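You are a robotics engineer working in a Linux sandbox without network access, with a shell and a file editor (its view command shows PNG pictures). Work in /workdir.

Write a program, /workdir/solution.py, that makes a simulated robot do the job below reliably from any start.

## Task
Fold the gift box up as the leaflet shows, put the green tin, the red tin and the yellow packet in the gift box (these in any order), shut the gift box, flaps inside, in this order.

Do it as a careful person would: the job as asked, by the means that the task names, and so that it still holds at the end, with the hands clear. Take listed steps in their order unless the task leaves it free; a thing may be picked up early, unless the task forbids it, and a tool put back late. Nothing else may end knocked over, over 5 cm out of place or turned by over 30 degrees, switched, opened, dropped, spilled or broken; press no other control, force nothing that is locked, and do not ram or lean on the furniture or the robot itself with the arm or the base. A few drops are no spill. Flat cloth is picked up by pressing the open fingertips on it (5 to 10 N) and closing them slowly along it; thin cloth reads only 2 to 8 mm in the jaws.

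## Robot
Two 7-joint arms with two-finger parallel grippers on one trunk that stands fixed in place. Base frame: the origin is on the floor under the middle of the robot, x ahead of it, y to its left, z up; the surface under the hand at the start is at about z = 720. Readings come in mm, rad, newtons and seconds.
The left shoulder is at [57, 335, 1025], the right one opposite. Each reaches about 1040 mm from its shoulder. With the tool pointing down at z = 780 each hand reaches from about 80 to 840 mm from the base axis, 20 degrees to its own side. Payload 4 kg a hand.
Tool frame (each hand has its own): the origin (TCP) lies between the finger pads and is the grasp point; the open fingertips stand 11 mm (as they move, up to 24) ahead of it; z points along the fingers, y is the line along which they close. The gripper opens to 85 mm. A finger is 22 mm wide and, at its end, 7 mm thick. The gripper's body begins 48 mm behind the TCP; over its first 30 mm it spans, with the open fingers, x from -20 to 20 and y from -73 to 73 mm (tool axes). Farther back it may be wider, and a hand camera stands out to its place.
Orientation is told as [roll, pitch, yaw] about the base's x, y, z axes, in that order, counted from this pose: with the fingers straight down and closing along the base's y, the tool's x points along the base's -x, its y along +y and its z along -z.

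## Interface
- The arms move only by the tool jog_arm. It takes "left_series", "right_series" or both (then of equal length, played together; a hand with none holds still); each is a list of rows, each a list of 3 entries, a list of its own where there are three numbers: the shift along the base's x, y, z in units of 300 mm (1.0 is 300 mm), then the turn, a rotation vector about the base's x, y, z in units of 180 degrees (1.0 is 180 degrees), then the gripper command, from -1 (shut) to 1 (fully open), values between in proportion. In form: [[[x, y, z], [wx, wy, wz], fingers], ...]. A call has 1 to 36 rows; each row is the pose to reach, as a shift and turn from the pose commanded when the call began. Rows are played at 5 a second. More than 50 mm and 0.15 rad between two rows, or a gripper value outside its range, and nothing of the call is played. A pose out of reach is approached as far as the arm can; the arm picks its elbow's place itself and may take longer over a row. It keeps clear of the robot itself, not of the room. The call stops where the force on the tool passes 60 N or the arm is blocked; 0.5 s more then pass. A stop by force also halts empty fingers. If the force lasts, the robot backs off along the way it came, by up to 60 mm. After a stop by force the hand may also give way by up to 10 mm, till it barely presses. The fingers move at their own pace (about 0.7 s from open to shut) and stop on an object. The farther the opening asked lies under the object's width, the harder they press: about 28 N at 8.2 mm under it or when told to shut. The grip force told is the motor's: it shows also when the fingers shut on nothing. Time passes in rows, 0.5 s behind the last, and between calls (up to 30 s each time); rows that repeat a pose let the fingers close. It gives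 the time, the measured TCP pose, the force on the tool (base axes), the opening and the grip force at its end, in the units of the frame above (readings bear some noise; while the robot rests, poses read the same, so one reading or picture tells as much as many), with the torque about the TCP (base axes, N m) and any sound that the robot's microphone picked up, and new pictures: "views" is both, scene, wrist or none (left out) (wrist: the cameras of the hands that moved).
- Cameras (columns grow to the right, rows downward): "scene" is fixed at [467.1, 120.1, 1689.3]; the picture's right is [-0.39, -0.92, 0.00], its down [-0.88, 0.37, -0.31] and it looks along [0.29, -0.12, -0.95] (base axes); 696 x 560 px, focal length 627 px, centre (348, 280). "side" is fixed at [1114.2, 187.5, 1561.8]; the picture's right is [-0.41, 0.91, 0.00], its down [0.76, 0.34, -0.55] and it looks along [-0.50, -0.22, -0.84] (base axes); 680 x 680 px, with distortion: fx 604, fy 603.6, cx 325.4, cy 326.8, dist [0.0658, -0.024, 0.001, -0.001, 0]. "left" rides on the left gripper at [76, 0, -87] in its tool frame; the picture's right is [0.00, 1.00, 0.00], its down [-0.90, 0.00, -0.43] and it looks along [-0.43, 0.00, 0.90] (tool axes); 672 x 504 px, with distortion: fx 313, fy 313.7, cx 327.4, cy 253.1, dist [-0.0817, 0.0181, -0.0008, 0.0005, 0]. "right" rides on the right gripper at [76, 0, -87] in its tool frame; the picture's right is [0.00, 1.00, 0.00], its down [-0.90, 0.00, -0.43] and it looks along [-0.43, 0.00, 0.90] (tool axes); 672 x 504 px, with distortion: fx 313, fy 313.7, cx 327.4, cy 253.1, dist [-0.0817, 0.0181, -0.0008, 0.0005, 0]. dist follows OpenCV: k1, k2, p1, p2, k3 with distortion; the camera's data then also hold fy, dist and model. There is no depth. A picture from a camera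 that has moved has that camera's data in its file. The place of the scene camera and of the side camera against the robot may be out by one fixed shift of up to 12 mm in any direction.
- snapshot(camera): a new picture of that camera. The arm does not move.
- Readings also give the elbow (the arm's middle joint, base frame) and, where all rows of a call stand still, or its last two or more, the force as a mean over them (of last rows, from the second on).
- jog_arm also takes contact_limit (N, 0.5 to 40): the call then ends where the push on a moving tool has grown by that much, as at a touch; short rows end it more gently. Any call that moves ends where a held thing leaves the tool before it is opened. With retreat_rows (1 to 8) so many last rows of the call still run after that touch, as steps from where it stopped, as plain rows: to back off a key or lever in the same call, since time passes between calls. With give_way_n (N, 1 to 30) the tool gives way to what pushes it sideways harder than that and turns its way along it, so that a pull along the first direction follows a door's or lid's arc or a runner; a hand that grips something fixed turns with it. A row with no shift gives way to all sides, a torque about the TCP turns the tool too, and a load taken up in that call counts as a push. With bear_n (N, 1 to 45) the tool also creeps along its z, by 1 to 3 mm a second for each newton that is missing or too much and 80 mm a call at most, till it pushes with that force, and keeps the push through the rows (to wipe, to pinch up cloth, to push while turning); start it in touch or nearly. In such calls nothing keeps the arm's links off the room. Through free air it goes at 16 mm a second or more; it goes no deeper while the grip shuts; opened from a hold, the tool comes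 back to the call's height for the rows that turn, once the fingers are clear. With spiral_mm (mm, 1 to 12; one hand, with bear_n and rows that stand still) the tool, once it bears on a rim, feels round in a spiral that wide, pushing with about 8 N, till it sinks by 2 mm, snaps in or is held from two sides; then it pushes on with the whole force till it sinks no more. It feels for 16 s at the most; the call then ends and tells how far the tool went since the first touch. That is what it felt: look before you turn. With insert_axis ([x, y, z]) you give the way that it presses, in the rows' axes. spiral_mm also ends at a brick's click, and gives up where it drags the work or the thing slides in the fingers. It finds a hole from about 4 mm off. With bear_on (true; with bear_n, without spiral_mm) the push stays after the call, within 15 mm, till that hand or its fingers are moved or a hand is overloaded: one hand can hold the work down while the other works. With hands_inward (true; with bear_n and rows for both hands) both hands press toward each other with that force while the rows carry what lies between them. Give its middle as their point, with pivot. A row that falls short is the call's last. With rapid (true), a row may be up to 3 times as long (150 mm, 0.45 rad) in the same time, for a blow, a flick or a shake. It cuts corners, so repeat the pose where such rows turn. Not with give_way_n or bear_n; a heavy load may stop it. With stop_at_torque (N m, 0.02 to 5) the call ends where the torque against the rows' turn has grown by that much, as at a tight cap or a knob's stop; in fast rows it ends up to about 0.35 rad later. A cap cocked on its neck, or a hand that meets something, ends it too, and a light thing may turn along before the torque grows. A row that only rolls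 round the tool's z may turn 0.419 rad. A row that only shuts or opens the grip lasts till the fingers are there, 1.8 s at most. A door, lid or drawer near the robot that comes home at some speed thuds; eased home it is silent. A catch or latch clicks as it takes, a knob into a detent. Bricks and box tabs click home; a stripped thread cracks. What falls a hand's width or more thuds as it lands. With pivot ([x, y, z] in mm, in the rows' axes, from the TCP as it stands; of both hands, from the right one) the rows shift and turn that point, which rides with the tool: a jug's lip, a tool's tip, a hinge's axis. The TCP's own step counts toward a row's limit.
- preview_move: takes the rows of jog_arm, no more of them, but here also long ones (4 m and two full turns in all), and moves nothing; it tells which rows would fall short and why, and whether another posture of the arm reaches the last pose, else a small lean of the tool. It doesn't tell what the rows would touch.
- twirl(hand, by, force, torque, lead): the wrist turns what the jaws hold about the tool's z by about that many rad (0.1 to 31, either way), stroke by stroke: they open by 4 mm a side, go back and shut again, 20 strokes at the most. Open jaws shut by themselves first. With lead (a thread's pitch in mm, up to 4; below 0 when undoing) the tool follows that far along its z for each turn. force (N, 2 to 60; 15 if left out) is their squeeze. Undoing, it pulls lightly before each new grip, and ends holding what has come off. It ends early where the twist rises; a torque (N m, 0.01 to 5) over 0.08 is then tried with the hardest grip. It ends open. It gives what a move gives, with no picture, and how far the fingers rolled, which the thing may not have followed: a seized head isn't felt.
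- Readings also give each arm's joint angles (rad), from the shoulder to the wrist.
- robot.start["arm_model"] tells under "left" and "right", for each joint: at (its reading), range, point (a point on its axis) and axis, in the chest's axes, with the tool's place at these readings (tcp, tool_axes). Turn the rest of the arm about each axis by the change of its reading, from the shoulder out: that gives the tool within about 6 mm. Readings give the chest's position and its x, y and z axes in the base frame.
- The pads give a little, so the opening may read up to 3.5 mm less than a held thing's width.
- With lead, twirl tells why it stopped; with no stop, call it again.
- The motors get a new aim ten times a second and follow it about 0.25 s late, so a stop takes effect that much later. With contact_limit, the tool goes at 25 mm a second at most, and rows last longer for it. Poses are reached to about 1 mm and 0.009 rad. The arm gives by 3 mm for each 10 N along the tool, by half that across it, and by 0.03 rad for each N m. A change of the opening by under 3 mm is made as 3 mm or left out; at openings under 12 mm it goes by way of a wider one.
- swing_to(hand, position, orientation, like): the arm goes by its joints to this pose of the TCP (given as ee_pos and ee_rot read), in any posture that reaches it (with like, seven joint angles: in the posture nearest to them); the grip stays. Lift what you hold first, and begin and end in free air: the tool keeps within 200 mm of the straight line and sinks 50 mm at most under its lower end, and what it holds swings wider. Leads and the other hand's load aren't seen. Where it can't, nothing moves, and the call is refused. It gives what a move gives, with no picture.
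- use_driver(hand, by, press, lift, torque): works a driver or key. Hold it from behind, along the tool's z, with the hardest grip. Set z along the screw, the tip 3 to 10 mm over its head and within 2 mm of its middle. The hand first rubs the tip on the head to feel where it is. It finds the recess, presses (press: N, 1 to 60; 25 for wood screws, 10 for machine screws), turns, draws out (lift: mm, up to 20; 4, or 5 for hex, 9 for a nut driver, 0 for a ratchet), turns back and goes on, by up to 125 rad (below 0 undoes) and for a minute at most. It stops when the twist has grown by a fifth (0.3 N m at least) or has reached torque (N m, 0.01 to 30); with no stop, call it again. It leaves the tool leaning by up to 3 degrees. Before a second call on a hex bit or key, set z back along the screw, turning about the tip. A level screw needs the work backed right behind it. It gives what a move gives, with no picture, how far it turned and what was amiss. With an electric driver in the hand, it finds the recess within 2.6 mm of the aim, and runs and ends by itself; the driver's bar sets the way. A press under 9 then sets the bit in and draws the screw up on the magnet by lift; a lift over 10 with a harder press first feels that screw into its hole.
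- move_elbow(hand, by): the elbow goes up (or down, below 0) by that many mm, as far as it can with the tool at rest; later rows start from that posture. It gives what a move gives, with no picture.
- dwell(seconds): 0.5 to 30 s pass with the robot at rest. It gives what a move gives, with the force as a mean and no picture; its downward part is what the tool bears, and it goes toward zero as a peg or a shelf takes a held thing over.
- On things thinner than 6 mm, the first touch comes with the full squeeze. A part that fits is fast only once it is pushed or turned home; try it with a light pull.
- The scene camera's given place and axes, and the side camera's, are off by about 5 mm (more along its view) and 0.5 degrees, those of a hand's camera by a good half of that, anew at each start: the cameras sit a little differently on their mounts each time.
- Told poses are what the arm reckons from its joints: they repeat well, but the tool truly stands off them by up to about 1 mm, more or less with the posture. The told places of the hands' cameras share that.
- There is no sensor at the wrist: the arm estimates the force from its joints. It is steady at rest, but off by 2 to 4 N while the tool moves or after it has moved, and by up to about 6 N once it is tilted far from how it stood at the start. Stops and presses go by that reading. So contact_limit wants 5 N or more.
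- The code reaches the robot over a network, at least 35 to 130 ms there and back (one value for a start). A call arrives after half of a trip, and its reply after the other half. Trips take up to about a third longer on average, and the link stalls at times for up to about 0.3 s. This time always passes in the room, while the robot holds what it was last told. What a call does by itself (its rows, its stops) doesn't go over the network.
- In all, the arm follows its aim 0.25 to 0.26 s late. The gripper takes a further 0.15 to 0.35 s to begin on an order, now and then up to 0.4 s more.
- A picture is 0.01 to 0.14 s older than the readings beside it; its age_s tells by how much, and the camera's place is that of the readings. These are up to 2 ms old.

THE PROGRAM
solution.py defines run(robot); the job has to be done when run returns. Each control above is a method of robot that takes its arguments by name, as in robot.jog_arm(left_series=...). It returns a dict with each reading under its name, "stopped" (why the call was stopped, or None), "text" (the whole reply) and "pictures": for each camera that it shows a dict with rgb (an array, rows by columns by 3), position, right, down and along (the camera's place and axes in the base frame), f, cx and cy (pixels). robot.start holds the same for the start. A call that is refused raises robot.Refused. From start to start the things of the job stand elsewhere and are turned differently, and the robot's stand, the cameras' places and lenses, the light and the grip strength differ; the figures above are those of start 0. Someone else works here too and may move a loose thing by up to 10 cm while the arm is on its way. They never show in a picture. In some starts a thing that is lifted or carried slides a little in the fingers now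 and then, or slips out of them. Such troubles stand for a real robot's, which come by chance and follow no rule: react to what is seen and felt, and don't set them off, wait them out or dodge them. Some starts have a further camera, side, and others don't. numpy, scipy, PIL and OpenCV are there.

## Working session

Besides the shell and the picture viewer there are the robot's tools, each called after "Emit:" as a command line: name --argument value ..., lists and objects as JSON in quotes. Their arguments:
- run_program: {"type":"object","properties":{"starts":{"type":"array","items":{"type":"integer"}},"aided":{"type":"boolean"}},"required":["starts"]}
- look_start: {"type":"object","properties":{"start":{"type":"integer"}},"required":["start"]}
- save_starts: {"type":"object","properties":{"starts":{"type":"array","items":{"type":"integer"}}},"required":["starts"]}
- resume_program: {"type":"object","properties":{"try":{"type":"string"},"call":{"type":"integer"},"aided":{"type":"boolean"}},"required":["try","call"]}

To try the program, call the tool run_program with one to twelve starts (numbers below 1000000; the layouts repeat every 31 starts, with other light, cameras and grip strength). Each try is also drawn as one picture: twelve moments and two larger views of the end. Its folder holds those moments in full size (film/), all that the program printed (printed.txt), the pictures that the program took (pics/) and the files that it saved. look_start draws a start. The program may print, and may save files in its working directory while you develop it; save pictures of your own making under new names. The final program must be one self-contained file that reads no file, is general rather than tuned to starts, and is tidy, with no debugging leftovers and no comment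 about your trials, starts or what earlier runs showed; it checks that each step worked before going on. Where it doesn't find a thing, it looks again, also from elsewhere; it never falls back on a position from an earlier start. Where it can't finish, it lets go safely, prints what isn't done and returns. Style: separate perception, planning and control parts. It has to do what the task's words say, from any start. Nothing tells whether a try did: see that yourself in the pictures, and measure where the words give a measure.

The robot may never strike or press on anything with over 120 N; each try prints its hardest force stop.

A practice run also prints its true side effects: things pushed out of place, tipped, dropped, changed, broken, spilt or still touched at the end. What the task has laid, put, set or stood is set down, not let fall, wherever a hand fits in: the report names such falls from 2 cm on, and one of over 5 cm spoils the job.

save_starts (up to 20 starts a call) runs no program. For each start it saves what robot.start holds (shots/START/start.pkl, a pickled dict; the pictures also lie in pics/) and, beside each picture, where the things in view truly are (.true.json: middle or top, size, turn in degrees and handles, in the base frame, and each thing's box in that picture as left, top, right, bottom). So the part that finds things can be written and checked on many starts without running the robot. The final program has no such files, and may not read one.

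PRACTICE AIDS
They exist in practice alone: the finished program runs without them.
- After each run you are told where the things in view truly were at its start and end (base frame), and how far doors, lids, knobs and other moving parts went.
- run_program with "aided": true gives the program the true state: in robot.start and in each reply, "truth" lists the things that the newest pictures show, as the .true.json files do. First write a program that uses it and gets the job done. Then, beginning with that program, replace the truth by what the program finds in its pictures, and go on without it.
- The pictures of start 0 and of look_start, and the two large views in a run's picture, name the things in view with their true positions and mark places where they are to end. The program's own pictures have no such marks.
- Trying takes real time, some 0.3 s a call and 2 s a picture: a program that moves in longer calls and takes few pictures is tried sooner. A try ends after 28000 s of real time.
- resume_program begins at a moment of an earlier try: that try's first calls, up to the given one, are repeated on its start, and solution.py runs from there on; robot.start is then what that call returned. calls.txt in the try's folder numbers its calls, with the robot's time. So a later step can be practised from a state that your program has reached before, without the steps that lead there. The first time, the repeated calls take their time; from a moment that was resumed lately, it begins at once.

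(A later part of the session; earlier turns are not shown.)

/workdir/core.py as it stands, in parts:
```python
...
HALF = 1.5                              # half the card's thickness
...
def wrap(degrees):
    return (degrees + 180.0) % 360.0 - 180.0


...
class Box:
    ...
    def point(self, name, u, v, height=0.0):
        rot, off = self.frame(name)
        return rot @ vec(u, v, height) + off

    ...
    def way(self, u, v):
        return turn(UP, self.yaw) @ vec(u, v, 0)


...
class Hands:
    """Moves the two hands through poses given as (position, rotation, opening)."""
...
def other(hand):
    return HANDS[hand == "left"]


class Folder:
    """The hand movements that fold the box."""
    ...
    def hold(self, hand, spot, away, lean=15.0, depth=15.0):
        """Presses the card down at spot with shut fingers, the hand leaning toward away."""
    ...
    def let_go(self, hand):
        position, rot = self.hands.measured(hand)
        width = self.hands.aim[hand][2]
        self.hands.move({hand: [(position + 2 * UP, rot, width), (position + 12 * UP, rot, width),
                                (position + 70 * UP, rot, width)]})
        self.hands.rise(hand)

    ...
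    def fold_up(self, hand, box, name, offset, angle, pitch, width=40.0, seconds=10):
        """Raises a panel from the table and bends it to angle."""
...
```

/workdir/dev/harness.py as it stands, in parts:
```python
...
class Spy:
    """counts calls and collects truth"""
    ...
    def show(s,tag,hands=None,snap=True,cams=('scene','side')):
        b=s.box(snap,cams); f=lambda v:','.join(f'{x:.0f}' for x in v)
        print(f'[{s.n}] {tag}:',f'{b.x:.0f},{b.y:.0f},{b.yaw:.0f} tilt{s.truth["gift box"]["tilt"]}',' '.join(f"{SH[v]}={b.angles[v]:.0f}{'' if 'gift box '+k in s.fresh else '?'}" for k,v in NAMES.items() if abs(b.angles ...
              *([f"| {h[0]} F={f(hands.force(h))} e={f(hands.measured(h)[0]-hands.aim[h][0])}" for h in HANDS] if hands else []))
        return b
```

```bash
cd /workdir && cat dev/harness.py && cat solution.py && cat dev/lib.py && ls runs shots | head -70
```

```text
import sys; sys.path.insert(0,'/workdir')
import numpy as np, core
from core import *
NAMES={'right side':'near side','left side':'far side','right back ear':'near back ear','left back ear':'far back ear','right front ear':'near front ear','left front ear':'far front ear','front wall':'front','wall top':'top','inner wall':'inner','back wall':'back','lid':'lid','lid flap':'flap','right lid wing':'near wing','left lid wing':'far wing'}
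SH={v:''.join(w[0] for w in v.split()).upper() if ' ' in v else v for v in NAMES.values()}
class Spy:
    """counts calls and collects truth"""
    def __init__(s,robot,n0=0):
        s._r=robot; s.start=robot.start; s.Refused=robot.Refused; s.n=n0; s.truth={}; s.fresh=set(); s.take(robot.start)
    def take(s,r):
        if r.get('truth'):
            for x in r['truth']: s.truth[x['name']]=x; s.fresh.add(x['name'])
    def __getattr__(s,k):
        f=getattr(s._r,k)
        def g(**a):
            s.n+=1; r=f(**a); s.take(r)
            for l in r['text'].split('\n'):
                if 'sound' in l or 'click' in l or 'thud' in l: print(f'[{s.n}]',l[:100])
            if r.get('stopped'): print(f'[{s.n}] STOP',r['stopped'][:110])
            return r
        return g
    def box(s,snap=True,cams=('scene','side')):
        if snap:
            s.fresh=set()
            for c in cams:
                if c!='side' or s.side: s.snapshot(camera=c)
        b=s.truth['gift box']
        return Box(b['centre'][0],b['centre'][1],b['yaw'],{v:s.truth['gift box '+k]['now'] for k,v in NAMES.items() if 'gift box '+k in s.truth})
    side=True
    def show(s,tag,hands=None,snap=True,cams=('scene','side')):
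        b=s.box(snap,cams); f=lambda v:','.join(f'{x:.0f}' for x in v)
        print(f'[{s.n}] {tag}:',f'{b.x:.0f},{b.y:.0f},{b.yaw:.0f} tilt{s.truth["gift box"]["tilt"]}',' '.join(f"{SH[v]}={b.angles[v]:.0f}{'' if 'gift box '+k in s.fresh else '?'}" for k,v in NAMES.items() if abs(b.angles[v])>1),
              *([f"| {h[0]} F={f(hands.force(h))} e={f(hands.measured(h)[0]-hands.aim[h][0])}" for h in HANDS] if hands else []))
        return b
import sys,os; sys.path.insert(0,'/workdir/dev')
from lib import *
def run(robot):
    b=Bot(robot)
    b.cmd['right'][2]=40
    b.snap('scene')
    c,B=b.box()
    W=lambda u,v,z: c+B@np.array([u,v,z],float)
    w=40
    A=[-11,0,ahead(w)]
    def P(u,z,pitch=0):
        R=B@Rz(180)@Ry(-pitch)@R0
        return at(W(u,25,z),R,A),R,w
    def arc(a,h=86.5,ph=20):
        t=np.radians(a); over=12; p=np.radians(ph)
        u=h+53.3*np.cos(t)+1.5*np.sin(t); z=1.5+53.3*np.sin(t)-1.5*np.cos(t)
        if a+ph>90: return P(h+41.3*np.cos(t)+1.5*np.sin(t),1.5+41.3*np.sin(t)-1.5*np.cos(t),ph)
        return P(u-over*np.sin(p),max(z-over*np.cos(p),9),ph)
    def back(a0,a1):
        nonlocal c,B
        b.go(right=[arc(a) for a in np.linspace(a0,a1,10)],views='scene'); b.angles(); c,B=b.box()
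    cur=60
    for T in (15,30,60,120):
        back(cur,135)
        for k in range(max(1,T//30)): robot.dwell(seconds=min(30,T))
        print('held',T)
        back(135,60); cur=60
    for k in range(3): robot.dwell(seconds=30); b.snap('scene'); b.angles()
    b.go(right=[P(140,80),P(50,80),P(50,40)])
    for u in (80,95):
        b.go(right=[P(u,30)],step=5,views='scene'); b.angles()
        b.go(right=[P(50,30)],step=10,views='scene'); b.angles()
import numpy as np, cv2, pickle, json
from scipy.spatial.transform import Rotation as Rot, Slerp
R0=np.diag([-1.,1.,-1.])
def rpy2R(r): return Rot.from_euler('xyz',r).as_matrix()@R0
def R2rpy(R): return Rot.from_matrix(R@R0).as_euler('xyz')
def rv(v): return Rot.from_rotvec(v).as_matrix()
def Rz(d): return rv([0,0,np.radians(d)])
def Rx(d): return rv([np.radians(d),0,0])
def Ry(d): return rv([0,np.radians(d),0])
def g2w(w): return float(np.clip(w/42.5-1,-1,1))
class Bot:
    def __init__(s,robot):
        s.r=robot; s.last=robot.start; s.cmd={}; s.n=0
        for h in('left','right'):
            s.sync(h); s.cmd[h][2]=85. if s.last[h+'_width']>83 else (0. if s.last[h+'_width']<5 else s.last[h+'_width'])
        s.truth={}
        s.upd(robot.start)
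    def upd(s,r):
        if 'time_s' in r and 'left_ee_pos' in r: s.last=r
        t=r.get('truth')
        if t:
            s.fresh=set()
            if isinstance(t,dict): t=t.get('things',t)
            for x in t: s.truth[x['name']]=x; s.fresh.add(x['name'])
    def meas(s,h): return np.array(s.last[h+'_ee_pos'],float),rpy2R(s.last[h+'_ee_rot'])
    def sync(s,h):
        p,R=s.meas(h); w=s.cmd[h][2] if h in s.cmd else 85.
        s.cmd[h]=[p,R,w]
    def dense(s,h,wps,step,ang):
        p,R,w=s.cmd[h]; out=[]
        for q in wps:
            p1=np.array(q[0],float); R1=R if q[1] is None else q[1]; w1=w if len(q)<3 or q[2] is None else q[2]
            d=Rot.from_matrix(R1@R.T).as_rotvec()
            n=max(1,int(np.ceil(max(np.linalg.norm(p1-p)/step,np.linalg.norm(d)/ang))))
            for k in range(1,n+1): out.append((p+(p1-p)*k/n,rv(d*k/n)@R,w1))
            p,R,w=p1,R1,w1
        return out
    def go(s,left=None,right=None,step=40,ang=0.13,**kw):
        P={h:s.dense(h,w,step,ang) for h,w in(('left',left),('right',right)) if w}
        n=max(len(v) for v in P.values())
        for h in P: P[h]+=[P[h][-1]]*(n-len(P[h]))
        i=0
        while i<n:
            m=min(36,n-i)
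            for h in P:
                for k in range(m):
                    if Rot.from_matrix(P[h][i+k][1]@s.cmd[h][1].T).magnitude()>2.9: m=k;break
            a={}
            for h in P:
                p,R,w=s.cmd[h]
                a[h+'_series']=[[((q-p)/300).tolist(),(Rot.from_matrix(Q@R.T).as_rotvec()/np.pi).tolist(),g2w(x)] for q,Q,x in P[h][i:i+m]]
            r=s.r.jog_arm(**a,**kw); s.upd(r); s.n+=1
            for h in P: s.cmd[h]=list(P[h][i+m-1])
            if 'short' in r['text'] or 'reach' in r['text']:
                print('SHORT',[l for l in r['text'].split('\n') if 'short' in l or 'reach' in l])
                for h in P: s.sync(h)
                return r
            if r['stopped']:
                print('STOPPED',r['stopped'][:90])
                for h in P: s.sync(h)
                return r
            i+=m
        return r
    def snap(s,cam):
        r=s.r.snapshot(camera=cam); s.upd(r); s.n+=1
        return r['pictures'][cam]
    def rep(s,tag=''):
        r=s.last
        f=lambda v:','.join(f'{x:.1f}' for x in v)
        print(f"[{s.n}] {tag} t={r['time_s']}",*[f"{h[0].upper()} p={f(r[h+'_ee_pos'])} F={f(r[h+'_contact_force'])} w={r[h+'_width']} e={f(s.meas(h)[0]-s.cmd[h][0])}" for h in('left','right')],*[l for l in r['text'].split('\n') if 'sound' in l or 'hear' in l or 'click' in l])
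    def angles(s):
        print('   ',' '.join(f"{''.join(w[0] for w in k[9:].split()).upper() if k!='gift box lid' else 'LID'}={v['now']:.0f}" for k,v in s.truth.items() if 'now' in v and k in s.fresh and abs(v['now'])>0.5), s.truth['gift box']['centre'], s.truth['gift box']['yaw'], s.truth['gift box']['tilt'])
    def box(s):
        b=s.truth['gift box']; c=np.array(b['centre'],float); c[2]=720
        return c,Rz(b['yaw'])

def loadpic(path):
    d=json.load(open(path+'.json')); d['rgb']=cv2.imread(path+'.png')[:,:,::-1].copy(); return d
def project(cam,P):
    P=np.asarray(P,float)-np.array(cam['position'])
    z=P@np.array(cam['along']); x=P@np.array(cam['right'])/z; y=P@np.array(cam['down'])/z
    if 'dist' in cam:
        k1,k2,p1,p2,k3=cam['dist']; r2=x*x+y*y; f=1+k1*r2+k2*r2*r2+k3*r2**3
        x,y=x*f+2*p1*x*y+p2*(r2+2*x*x),y*f+p1*(r2+2*y*y)+2*p2*x*y
    return np.stack([cam['cx']+cam['f']*x,cam['cy']+cam.get('fy',cam['f'])*y],-1)
def rectify(cam,o,ex,ey,xr,yr,s=3,grid=10):
    xs=np.arange(xr[0],xr[1],1/s); ys=np.arange(yr[0],yr[1],1/s)
    X,Y=np.meshgrid(xs,ys); P=np.array(o)+X[...,None]*np.array(ex)+Y[...,None]*np.array(ey)
    uv=project(cam,P).astype(np.float32)
    im=cv2.remap(cam['rgb'][:,:,::-1].copy(),uv[...,0],uv[...,1],cv2.INTER_CUBIC)
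    if grid:
        o2=im.copy()
        for x in range(int(np.ceil(xr[0]/grid))*grid,int(xr[1]),grid):
            cv2.line(o2,(int((x-xr[0])*s),0),(int((x-xr[0])*s),im.shape[0]),(255,0,0) if x%(5*grid) else (0,0,255),1)
        for y in range(int(np.ceil(yr[0]/grid))*grid,int(yr[1]),grid):
            cv2.line(o2,(0,int((y-yr[0])*s)),(im.shape[1],int((y-yr[0])*s)),(255,0,0) if y%(5*grid) else (0,0,255),1)
        im=cv2.addWeighted(im,.7,o2,.3,0)
        for x in range(int(np.ceil(xr[0]/grid/5))*grid*5,int(xr[1]),grid*5): cv2.putText(im,str(x),(int((x-xr[0])*s),12),0,.45,(0,255,255),1)
        for y in range(int(np.ceil(yr[0]/grid/5))*grid*5,int(yr[1]),grid*5): cv2.putText(im,str(y),(0,int((y-yr[0])*s)),0,.45,(0,255,255),1)
    return im
def tip(p,R,ahead=24.): return np.array(p,float)-R[:,2]*ahead

def _rot(a,t):
    K=np.array([[0,-a[2],a[1]],[a[2],0,-a[0]],[-a[1],a[0],0]]); return np.eye(3)+np.sin(t)*K+(1-np.cos(t))*K@K
class Arm:
    def __init__(s,start,h):
        m=start['arm_model'][h]; s.h=h; s.at=np.array(m['at']); s.lim=np.array(m['range']); o=np.array(start['chest position'])
        s.pt=np.array(m['point'])+o; s.ax=np.array(m['axis']); s.ax/=np.linalg.norm(s.ax,axis=1)[:,None]
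        s.tcp=np.array(m['tcp'])+o; s.R=Rot.from_matrix(np.array(m['tool_axes']).T).as_matrix()
    def fk(s,q):
        R=np.eye(3); t=np.zeros(3); P=[];A=[]
        for i in range(7):
            P.append(R@s.pt[i]+t); A.append(R@s.ax[i])
            Q=_rot(s.ax[i],q[i]-s.at[i]); t=t+R@(s.pt[i]-Q@s.pt[i]); R=R@Q
        return R@s.tcp+t,R@s.R,np.array(P),np.array(A)
    def ik(s,p,R,q,n=60):
        q=np.array(q,float); mid=s.lim.mean(1); half=(s.lim[:,1]-s.lim[:,0])/2
        for it in range(n):
            x,Q,P,A=s.fk(q); e=np.r_[(p-x)/300,Rot.from_matrix(R@Q.T).as_rotvec()]
            J=np.vstack([np.cross(A,x-P).T/300,A.T]); Ji=J.T@np.linalg.inv(J@J.T+1e-3*np.eye(6))
            g=-((q-mid)/half)**5*0.3*(it<n-8)
            d=Ji@e+(np.eye(7)-Ji@J)@g; d*=min(1,0.4/max(1e-9,abs(d).max()))
            q=np.clip(q+d,s.lim[:,0]+.02,s.lim[:,1]-.02)
        return q,np.linalg.norm(e)*300
    def best(s,p,R):
        sol=[]
        for j7 in(-2,0,2):
            q,e=s.ik(p,R,[-0.1,0.7,-0.7,1.4,0.4,1.2,j7])
            sol.append((e+abs((q-s.lim.mean(1))/(s.lim[:,1]-s.lim[:,0])*2).max(),q))
        return min(sol,key=lambda x:x[0])[1]
def swing(b,h,p,R):
    q=Arm(b.r.start if not hasattr(b,'st') else b.st,h).best(np.array(p,float),R)
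    r=b.r.swing_to(hand=h,position=list(map(float,p)),orientation=R2rpy(R).tolist(),like=q.tolist()); b.upd(r); b.n+=1
    b.cmd[h]=[np.array(p,float),R,b.cmd[h][2]]
    print('swing',h,np.round(q,2),r[h+'_joint angles'],r['stopped'])
def ahead(w): return 24-56.85+np.sqrt(3266-(w/2-5.8)**2)
def at(p,R,local): return np.array(p,float)-R@np.array(local,float)
runs:
003_start4
004_start4
005_start4
006_start26
007_start26
008_start26
009_start26
010_start26
011_start26
012_start26
013_start26
014_start26
015_start26

shots:
0
1
10
11
12
13
14
15
16
17
18
19
2
20
21
22
23
24
25
26
27
28
29
3
30
4
5
6
7
8
9
```

View /workdir/start0/pics/000_scene.png

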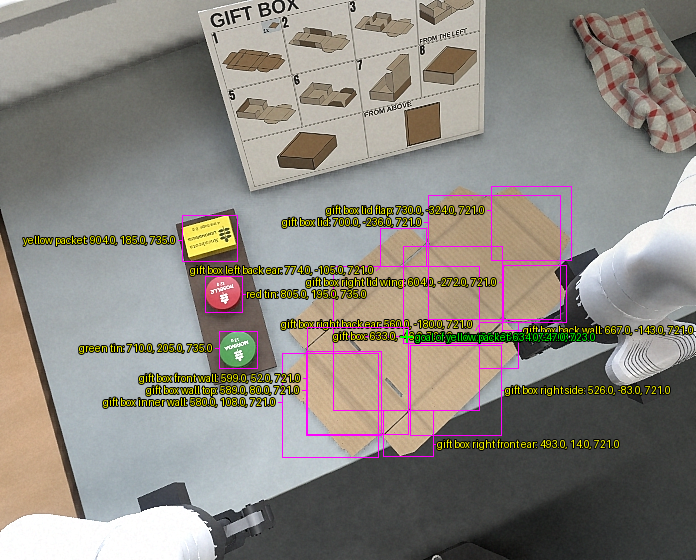

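```bash
cd /workdir && ls shots/26 shots/26/pics && python3 -c "
import json
d=json.load(open('shots/26/pics/000_scene.true.json'))
for x in (d if isinstance(d,list) else d['things']): print(json.dumps(x)[:420])
"
```

```text
shots/26:
pics
start.pkl

shots/26/pics:
000_left.json
000_left.png
000_left.true.json
000_right.json
000_right.png
000_right.true.json
000_scene.json
000_scene.png
000_scene.true.json
000_side.json
000_side.png
000_side.true.json
{"name": "gift box", "centre": [486.0, -71.0, 721.0], "size": [173.0, 153.0, 3.0], "yaw": 175.0, "tilt": 0, "foot_top_z": [720.0, 723.0], "box": [349, 232, 478, 368]}
{"name": "green tin", "centre": [678.0, 298.0, 735.0], "size": [56.0, 56.0, 18.0], "yaw": -55.0, "tilt": 0, "foot_top_z": [726.0, 744.0], "box": [118, 242, 158, 280]}
{"name": "gift box inside", "top": [486.0, -72.0, 723.0], "size": [146.0, 116.0], "yaw": 175.0}
{"name": "red tin", "centre": [600.0, 244.0, 735.0], "size": [56.0, 56.0, 18.0], "yaw": -55.0, "tilt": 0, "foot_top_z": [726.0, 744.0], "box": [168, 278, 208, 316]}
{"name": "yellow packet", "centre": [518.0, 187.0, 735.0], "size": [78.0, 54.0, 18.0], "yaw": -55.0, "tilt": 0, "foot_top_z": [726.0, 744.0], "box": [210, 304, 273, 369]}
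{"name": "narrow parts board", "centre": [596.0, 241.0, 723.0], "size": [100.0, 280.0, 6.0], "yaw": -55.0, "tilt": 0, "foot_top_z": [720.0, 726.0], "box": [99, 223, 287, 382]}
{"name": "gift box left side", "centre": [599.0, -81.0, 721.0], "moves": "turns", "axis": [-0.09, -1.0, 0.0], "pivot": [573.0, -79.0, 721.0], "now": -0.0, "shut_open": [90.0, 0.0], "box": [341, 203, 443, 257]}
{"name": "gift box back wall", "centre": [477.0, -174.0, 721.0], "moves": "turns", "axis": [-1.0, 0.09, 0.0], "pivot": [479.0, -147.0, 721.0], "now": -0.0, "shut_open": [90.0, 0.0], "box": [445, 228, 512, 341]}
{"name": "gift box left back ear", "centre": [590.0, -183.0, 721.0], "handles": [[577.0, -205.0, 721.0]], "moves": "turns", "axis": [-1.0, 0.09, 0.0], "pivot": [593.0, -154.0, 721.0], "now": 0.0, "shut_open": [90.0, 0.0], "box": [436, 200, 472, 231]}
{"name": "gift box front wall", "centre": [496.0, 32.0, 721.0], "moves": "turns", "axis": [1.0, -0.09, 0.0], "pivot": [493.0, 6.0, 721.0], "now": -0.0, "shut_open": [90.0, 0.0], "box": [314, 257, 378, 378]}
{"name": "gift box inner wall", "centre": [501.0, 91.0, 721.0], "handles": [[503.0, 109.0, 721.0]], "moves": "turns", "axis": [1.0, -0.09, 0.0], "pivot": [499.0, 65.0, 721.0], "now": -0.0, "shut_open": [90.0, 0.0], "box": [279, 269, 338, 383]}
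{"name": "gift box left front ear", "centre": [608.0, 21.0, 721.0], "handles": [[600.0, 45.0, 721.0]], "moves": "turns", "axis": [1.0, -0.09, 0.0], "pivot": [606.0, -8.0, 721.0], "now": -0.0, "shut_open": [90.0, 0.0], "box": [306, 226, 350, 265]}
{"name": "gift box right side", "centre": [374.0, -60.0, 721.0], "moves": "turns", "axis": [0.09, 1.0, 0.0], "pivot": [400.0, -63.0, 721.0], "now": -0.0, "shut_open": [90.0, 0.0], "box": [380, 342, 487, 403]}
{"name": "gift box lid", "centre": [468.0, -271.0, 721.0], "moves": "turns", "axis": [-1.0, 0.09, 0.0], "pivot": [475.0, -200.0, 721.0], "now": 0.0, "shut_open": [90.0, 0.0], "box": [482, 204, 602, 330]}
{"name": "gift box right back ear", "centre": [365.0, -162.0, 721.0], "handles": [[367.0, -185.0, 721.0]], "moves": "turns", "axis": [-1.0, 0.09, 0.0], "pivot": [366.0, -133.0, 721.0], "now": 0.0, "shut_open": [90.0, 0.0], "box": [476, 334, 523, 375]}
{"name": "gift box left lid wing", "centre": [569.0, -284.0, 721.0], "handles": [[585.0, -298.0, 721.0]], "moves": "turns", "axis": [-0.09, -1.0, 0.0], "pivot": [550.0, -279.0, 721.0], "now": 0.0, "shut_open": [90.0, 0.0]}
```

```bash
cd /workdir && python3 - <<'E'
import json,glob
for s in range(31):
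    T={}
    for f in glob.glob(f'shots/{s}/pics/*.true.json'):
        d=json.load(open(f))
        for x in (d if isinstance(d,list) else d['things']): T[x['name']]=x
    b=T['gift box']; t=T.get('narrow parts board')
    print(s,b['centre'][:2],b['yaw'],'tray',t and (t['centre'][:2],t['yaw']),'side' if glob.glob(f'shots/{s}/pics/000_side.png') else '', [k for k in T if not k.startswith('gift') and k not in('green tin','red tin','yellow packet','narrow parts board')])
E
ls dev; ls /workdir
```

```text
0 [633.0, -46.0] -161.0 tray None side []
1 [611.0, -227.0] -167.0 tray ([733.0, 180.0], -20.0) side []
2 [614.0, -198.0] -166.0 tray ([648.0, 106.0], -79.0) side []
3 [607.0, 6.0] -167.0 tray None side []
4 [565.0, -190.0] 180.0 tray ([614.0, 137.0], 54.0) side []
5 [664.0, -76.0] 144.0 tray ([674.0, 199.0], -84.0) side []
6 [502.0, -182.0] 175.0 tray ([576.0, 109.0], -73.0) side []
7 [609.0, -257.0] -156.0 tray ([635.0, 114.0], 73.0) side []
8 [501.0, -244.0] -179.0 tray ([554.0, 89.0], 63.0) side []
9 [556.0, -78.0] -148.0 tray ([696.0, 288.0], -127.0) side []
10 [636.0, -271.0] 142.0 tray None side []
11 [610.0, -30.0] 150.0 tray ([681.0, 247.0], 92.0) side []
12 [593.0, -228.0] 165.0 tray None side []
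13 [626.0, -162.0] 179.0 tray ([617.0, 90.0], -97.0) side []
14 [603.0, -38.0] 179.0 tray None side []
15 [590.0, -144.0] -153.0 tray ([699.0, 163.0], -72.0) side []
16 [638.0, -196.0] 157.0 tray ([711.0, 136.0], -126.0) side []
17 [641.0, -48.0] 149.0 tray ([619.0, 232.0], -81.0) side []
18 [564.0, -159.0] 174.0 tray ([661.0, 145.0], -110.0) side []
19 [572.0, -220.0] -171.0 tray ([698.0, 134.0], 87.0) side []
20 [595.0, -168.0] -174.0 tray ([586.0, 193.0], 88.0) side []
21 [614.0, 11.0] -159.0 tray None side []
22 [664.0, -268.0] 163.0 tray ([695.0, 38.0], -88.0) side []
23 [624.0, -63.0] -165.0 tray ([678.0, 246.0], -96.0) side []
24 [555.0, -235.0] 152.0 tray ([638.0, 72.0], 96.0) side []
25 [652.0, -148.0] 156.0 tray ([620.0, 216.0], 170.0) side []
26 [486.0, -71.0] 175.0 tray ([596.0, 241.0], -55.0) side []
27 [545.0, -75.0] 169.0 tray ([702.0, 194.0], 68.0) side []
28 [648.0, -274.0] -178.0 tray ([649.0, 137.0], 86.0) side []
29 [653.0, -85.0] 177.0 tray None side []
30 [586.0, -176.0] -177.0 tray None side []
__pycache__
a.png
b.png
c.png
geo.py
harness.py
lib.py
sheet.py
core.py
dev
pics
runs
shots
solution.py
start0
```

```bash
cd /workdir && cat > solution.py <<'E'
import sys; sys.path.insert(0,'/workdir/dev')
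from harness import *
def run(robot):
    spy=Spy(robot); hands=Hands(spy); f=Folder(hands)
    f.report=lambda tag: spy.show(tag,hands)
    box=spy.show('start')
    worker='left' if wrap(box.yaw-180)>0 else 'right'
    holder=other(worker)
    s=1 if holder=='right' else -1
    try:
        f.hold(holder, box.point('base',-15,25*s,HALF), box.way(-1,0.4*s))
        box=spy.show('held',hands)
        f.fold_up(worker, box, 'near side', 0, 135, 20)
        box=spy.show('done',hands)
        f.let_go(holder)
        spy.show('free',hands)
    except Trouble as e: print('TROUBLE',e)
E
```

```text
(no output)
```

Emit:
run_program --starts '[26,5,9]' --aided true

```text
start 26: the program ran to its end; ended at 0 s after 3 calls; force stops 0; side effects: none; picture: runs/016_start26/film.png
truly, at the start (base frame, mm): gift box middle [486.0, -71.0, 721.0], turned 175.0 degrees; green tin middle [678.0, 298.0, 735.0], turned -55.0 degrees; gift box inside top [486.0, -72.0, 723.0], turned 175.0 degrees; red tin middle [600.0, 244.0, 735.0], turned -55.0 degrees; yellow packet middle [518.0, 187.0, 735.0], turned -55.0 degrees; narrow parts board middle [596.0, 241.0, 723.0], turned -55.0 degrees; gift box left side middle [599.0, -81.0, 721.0], turned to -0.0 degrees (shut 90.0, open 0.0); gift box back wall middle [477.0, -174.0, 721.0], turned to -0.0 degrees (shut 90.0, open 0.0); gift box left back ear middle [590.0, -183.0, 721.0], turned to 0.0 degrees (shut 90.0, open 0.0); gift box front wall middle [496.0, 32.0, 721.0], turned to -0.0 degrees (shut 90.0, open 0.0); gift box inner wall middle [501.0, 91.0, 721.0], turned to -0.0 degrees (shut 90.0, open 0.0); gift box left front ear middle [608.0, 21.0, 721.0], turned to -0.0 degrees (shut 90.0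, open 0.0); gift box right side middle [374.0, -60.0, 721.0], turned to -0.0 degrees (shut 90.0, open 0.0); gift box lid middle [468.0, -271.0, 721.0], turned to 0.0 degrees (shut 90.0, open 0.0); gift box right back ear middle [365.0, -162.0, 721.0], turned to 0.0 degrees (shut 90.0, open 0.0); gift box left lid wing middle [569.0, -284.0, 721.0], turned to 0.0 degrees (shut 90.0, open 0.0)
truly, at the end (base frame, mm): gift box middle [486.0, -71.0, 721.0], turned 175.0 degrees; green tin middle [678.0, 298.0, 735.0], turned -55.0 degrees; gift box inside top [486.0, -72.0, 723.0], turned 175.0 degrees; red tin middle [600.0, 244.0, 735.0], turned -55.0 degrees; yellow packet middle [518.0, 187.0, 735.0], turned -55.0 degrees; narrow parts board middle [596.0, 241.0, 723.0], turned -55.0 degrees; gift box left side middle [599.0, -81.0, 721.0], turned to -0.0 degrees (shut 90.0, open 0.0); gift box back wall middle [477.0, -174.0, 721.0], turned to -0.0 degrees (shut 90.0, open 0.0); gift box left back ear middle [590.0, -183.0, 721.0], turned to 0.0 degrees (shut 90.0, open 0.0); gift box front wall middle [496.0, 32.0, 721.0], turned to -0.0 degrees (shut 90.0, open 0.0); gift box inner wall middle [501.0, 91.0, 721.0], turned to -0.0 degrees (shut 90.0, open 0.0); gift box left front ear middle [608.0, 21.0, 721.0], turned to -0.0 degrees (shut 90.0, open 0.0); gift box right side middle [374.0, -60.0, 721.0], turned to -0.0 degrees (shut 90.0, open 0.0); gift box lid middle [468.0, -271.0, 721.0], turned to 0.0 degrees (shut 90.0, open 0.0); gift box right back ear middle [365.0, -162.0, 721.0], turned to 0.0 degrees (shut 90.0, open 0.0); gift box left lid wing middle [569.0, -284.0, 721.0], turned to 0.0 degrees (shut 90.0, open 0.0)
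truly, parts that move: gift box left side turns from 90 (shut) to 0 (open) degrees: -0 at the start, -0 to -0 on the way, -0 at the end; gift box back wall turns from 90 (shut) to 0 (open) degrees: -0 at the start, -0 to -0 on the way, -0 at the end; gift box left back ear turns from 90 (shut) to 0 (open) degrees: 0 at the start, 0 to 0 on the way, 0 at the end; gift box front wall turns from 90 (shut) to 0 (open) degrees: -0 at the start, -0 to -0 on the way, -0 at the end; gift box inner wall turns from 90 (shut) to 0 (open) degrees: -0 at the start, -0 to -0 on the way, -0 at the end; gift box left front ear turns from 90 (shut) to 0 (open) degrees: -0 at the start, -0 to -0 on the way, -0 at the end; gift box right side turns from 90 (shut) to 0 (open) degrees: -0 at the start, -0 to -0 on the way, -0 at the end; gift box lid turns from 90 (shut) to 0 (open) degrees: 0 at the start, 0 to 0 on the way, 0 at the end
[2] start: 486,-71,175 tilt0 
TROUBLE it found no way there; nothing moved

start 5: the program ran to its end; ended at 12 s after 8 calls; force stops 0; side effects: gift box is still touched; picture: runs/016_start5/film.png
truly, at the start (base frame, mm): gift box middle [664.0, -76.0, 721.0], turned 144.0 degrees; green tin middle [773.0, 210.0, 735.0], turned -84.0 degrees; gift box inside top [663.0, -78.0, 723.0], turned 144.0 degrees; red tin middle [679.0, 200.0, 735.0], turned -84.0 degrees; yellow packet middle [579.0, 189.0, 735.0], turned -84.0 degrees; gift box right lid wing middle [462.0, -182.0, 721.0], turned to 0.0 degrees (shut 90.0, open 0.0); gift box lid middle [546.0, -239.0, 721.0], turned to -0.0 degrees (shut 90.0, open 0.0); gift box right back ear middle [513.0, -93.0, 721.0], turned to 0.0 degrees (shut 90.0, open 0.0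); gift box back wall middle [604.0, -160.0, 721.0], turned to -0.0 degrees (shut 90.0, open 0.0); gift box lid flap middle [491.0, -315.0, 721.0], turned to 0.0 degrees (shut 90.0, open 0.0); gift box left lid wing middle [627.0, -302.0, 721.0], turned to 0.0 degrees (shut 90.0, open 0.0); narrow parts board middle [674.0, 199.0, 723.0], turned -84.0 degrees; gift box right side middle [573.0, -10.0, 721.0], turned to 0.0 degrees (shut 90.0, open 0.0); gift box left back ear middle [696.0, -226.0, 721.0], turned to 0.0 degrees (shut 90.0, open 0.0); gift box left side middle [756.0, -143.0, 721.0], turned to -0.0 degrees (shut 90.0, open 0.0); gift box right front ear middle [633.0, 73.0, 721.0], turned to -0.0 degrees (shut 90.0, open 0.0)
truly, at the end (base frame, mm): gift box middle [666.0, -77.0, 721.0], turned 144.0 degrees; green tin middle [773.0, 210.0, 735.0], turned -84.0 degrees; gift box inside top [665.0, -79.0, 723.0], turned 144.0 degrees; red tin middle [679.0, 200.0, 735.0], turned -84.0 degrees; yellow packet middle [579.0, 189.0, 735.0], turned -84.0 degrees; gift box front wall middle [727.0, 6.0, 722.0], turned to 0.0 degrees (shut 90.0, open 0.0); gift box left side middle [757.0, -144.0, 721.0], turned to 0.0 degrees (shut 90.0, open 0.0); gift box wall top middle [744.0, 30.0, 722.0], turned to -0.0 degrees (shut 90.0, open 0.0); gift box left front ear middle [818.0, -61.0, 722.0], turned to 0.0 degrees (shut 90.0, open 0.0); gift box right side middle [574.0, -11.0, 722.0], turned to 0.1 degrees (shut 90.0, open 0.0); gift box back wall middle [605.0, -161.0, 721.0], turned to 0.0 degrees (shut 90.0, open 0.0); gift box inner wall middle [762.0, 54.0, 722.0], turned to -0.0 degrees (shut 90.0, open 0.0); gift box right front ear middle [635.0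, 72.0, 722.0], turned to 0.0 degrees (shut 90.0, open 0.0); gift box left back ear middle [697.0, -227.0, 722.0], turned to 0.0 degrees (shut 90.0, open 0.0); gift box right back ear middle [514.0, -94.0, 722.0], turned to 0.0 degrees (shut 90.0, open 0.0); gift box lid middle [547.0, -240.0, 721.0], turned to -0.0 degrees (shut 90.0, open 0.0)
truly, parts that move: gift box right lid wing turns from 90 (shut) to 0 (open) degrees: 0 at the start, 0 to 0 on the way, 0 at the end; gift box lid turns from 90 (shut) to 0 (open) degrees: -0 at the start, -0 to -0 on the way, -0 at the end; gift box right back ear turns from 90 (shut) to 0 (open) degrees: 0 at the start, 0 to 0 on the way, 0 at the end; gift box back wall turns from 90 (shut) to 0 (open) degrees: -0 at the start, -0 to -0 on the way, 0 at the end; gift box lid flap turns from 90 (shut) to 0 (open) degrees: 0 at the start, 0 to 0 on the way, 0 at the end; gift box left lid wing turns from 90 (shut) to 0 (open) degrees: 0 at the start, 0 to 0 on the way, 0 at the end; gift box right side turns from 90 (shut) to 0 (open) degrees: 0 at the start, 0 to 0.1 on the way, 0.1 at the end; gift box left back ear turns from 90 (shut) to 0 (open) degrees: 0 at the start, 0 to 0 on the way, 0 at the end
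[2] start: 664,-76,144 tilt0 
[7] held: 666,-77,144 tilt0  | l F=-5,4,15 e=2,-1,13 | r F=-1,0,-2 e=-0,0,0
TROUBLE it found no way there; nothing moved

start 9: the program ran to its end; ended at 12 s after 8 calls; force stops 0; side effects: gift box is still touched; picture: runs/016_start9/film.png
truly, at the start (base frame, mm): gift box middle [556.0, -78.0, 721.0], turned -148.0 degrees; green tin middle [776.0, 227.0, 735.0], turned -127.0 degrees; gift box inside top [557.0, -79.0, 723.0], turned -148.0 degrees; red tin middle [700.0, 285.0, 735.0], turned -127.0 degrees; yellow packet middle [620.0, 345.0, 735.0], turned -127.0 degrees; gift box right back ear middle [514.0, -225.0, 721.0], turned to 0.0 degrees (shut 90.0, open 0.0); gift box right side middle [460.0, -137.0, 721.0], turned to -0.0 degrees (shut 90.0, open 0.0); gift box back wall middle [611.0, -166.0, 721.0], turned to -0.0 degrees (shut 90.0, open 0.0); gift box right lid wing middle [577.0, -306.0, 721.0], turned to 0.0 degrees (shut 90.0, open 0.0); gift box lid middle [662.0, -249.0, 721.0], turned to 0.0 degrees (shut 90.0, open 0.0); gift box right front ear middle [406.0, -50.0, 721.0], turned to -0.0 degrees (shut 90.0, open 0.0); gift box front wall middle [502.0, 10.0, 721.0], turned to -0.0 degrees (shut 90.0, open 0.0); narrow parts board middle [696.0, 288.0, 723.0], turned -127.0 degrees; gift box left back ear middle [706.0, -106.0, 721.0], turned to 0.0 degrees (shut 90.0, open 0.0); gift box left side middle [653.0, -18.0, 721.0], turned to -0.0 degrees (shut 90.0, open 0.0); gift box wall top middle [486.0, 35.0, 721.0], turned to -0.0 degrees (shut 90.0, open 0.0)
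truly, at the end (base frame, mm): gift box middle [557.0, -78.0, 721.0], turned -148.0 degrees; green tin middle [776.0, 227.0, 735.0], turned -127.0 degrees; gift box inside top [558.0, -79.0, 723.0], turned -148.0 degrees; red tin middle [700.0, 285.0, 735.0], turned -127.0 degrees; yellow packet middle [620.0, 345.0, 735.0], turned -127.0 degrees; gift box back wall middle [611.0, -166.0, 721.0], turned to 0.1 degrees (shut 90.0, open 0.0); gift box left side middle [653.0, -18.0, 721.0], turned to 0.1 degrees (shut 90.0, open 0.0); gift box left back ear middle [707.0, -105.0, 721.0], turned to 0.1 degrees (shut 90.0, open 0.0); gift box front wall middle [502.0, 10.0, 722.0], turned to -0.0 degrees (shut 90.0, open 0.0); gift box right side middle [460.0, -137.0, 721.0], turned to 0.0 degrees (shut 90.0, open 0.0); gift box right back ear middle [514.0, -224.0, 721.0], turned to 0.1 degrees (shut 90.0, open 0.0); gift box left front ear middle [599.0, 69.0, 722.0], turned to -0.0 degrees (shut 90.0, open 0.0); gift box wall top middle [487.0, 36.0, 722.0], turned to -0.0 degrees (shut 90.0, open 0.0); gift box lid middle [663.0, -249.0, 722.0], turned to -0.0 degrees (shut 90.0, open 0.0); gift box right front ear middle [407.0, -50.0, 722.0], turned to -0.0 degrees (shut 90.0, open 0.0); gift box inner wall middle [471.0, 61.0, 722.0], turned to -0.0 degrees (shut 90.0, open 0.0)
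truly, parts that move: gift box right back ear turns from 90 (shut) to 0 (open) degrees: 0 at the start, 0 to 0.1 on the way, 0.1 at the end; gift box right side turns from 90 (shut) to 0 (open) degrees: -0 at the start, -0 to -0 on the way, 0 at the end; gift box back wall turns from 90 (shut) to 0 (open) degrees: -0 at the start, -0 to 0.1 on the way, 0.1 at the end; gift box right lid wing turns from 90 (shut) to 0 (open) degrees: 0 at the start, 0 to 0 on the way, 0 at the end; gift box lid turns from 90 (shut) to 0 (open) degrees: 0 at the start, 0 to 0 on the way, -0 at the end; gift box right front ear turns from 90 (shut) to 0 (open) degrees: -0 at the start, -0 to -0 on the way, -0 at the end; gift box front wall turns from 90 (shut) to 0 (open) degrees: -0 at the start, -0 to -0 on the way, -0 at the end; gift box left back ear turns from 90 (shut) to 0 (open) degrees: 0 at the start, 0 to 0.1 on the way, 0.1 at the end
[2] start: 556,-78,-148 tilt0 
[7] held: 557,-78,-148 tilt0  | l F=-1,-1,-1 e=-0,-0,0 | r F=-7,-2,26 e=1,-0,14
TROUBLE it found no way there; nothing moved
```

```bash
cd /workdir && cat runs/016_start9/calls.txt | cut -c1-330; ls runs/016_start9/pics runs/016_start9/film; python3 -c "
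import pickle,json
s=pickle.load(open('shots/9/start.pkl','rb'))
print(json.dumps(s['arm_model']['left']))
print(s['left_ee_pos'],s['right_ee_pos'],s['left_joint angles'],s['right_joint angles'])"
```

```text
1 0.1 s snapshot
2 0.1 s snapshot
3 8.6 s swing_to
4 10.2 s jog_arm
5 11.5 s jog_arm
6 11.6 s snapshot
7 11.7 s snapshot
runs/016_start9/film:
00_0s.png
01_0s.png
02_0s.png
03_0s.png
04_0s.png
05_9s.png
06_9s.png
07_12s.png
08_12s.png
09_12s.png
10_12s.png
11_12s.png

runs/016_start9/pics:
000_left.json
000_left.png
000_right.json
000_right.png
000_scene.json
000_scene.png
000_side.json
000_side.png
001_scene.json
001_scene.png
002_side.json
002_side.png
007_scene.json
007_scene.png
008_side.json
008_side.png
{"at": [0.49602, 0.48049, 0.84823, 1.5523, -0.37245, 1.27723, -2.7372], "range": [[-3.05433, 3.05433], [-2.19911, 2.19911], [-3.05433, 3.05433], [0.03491, 2.53073], [-3.05433, 3.05433], [-2.04204, 2.04204], [-3.05433, 3.05433]], "point": [[60.0, 330.0, -128.4], [62.6, 334.7, 0.0], [151.1, 294.0, 186.6], [238.4, 242.0, 370.9], [423.5, 314.7, 308.4], [516.8, 354.4, 277.8], [517.0, 354.0, 110.3]], "axis": [[0.0, 0.0, -1.0], [0.476, 0.8794, 0.0], [0.4065, -0.22, 0.8868], [-0.2701, 0.8982, 0.3467], [0.8802, 0.3763, -0.2892], [-0.3936, 0.9193, -0.0017], [0.0008, -0.0015, -1.0]], "slides": [false, false, false, false, false, false, false], "tcp": [517.2, 353.8, -31.7], "tool_axes": [[-1.0, -0.0001, -0.0008], [-0.0001, 1.0, -0.0015], [0.0008, -0.0015, -1.0]]}
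[517.0, 354.1, 993.1] [514.8, -175.0, 983.1] [0.496, 0.48, 0.848, 1.552, -0.372, 1.278, -2.737] [-0.136, 0.574, -0.77, 1.452, 0.405, 1.278, 2.471]
```

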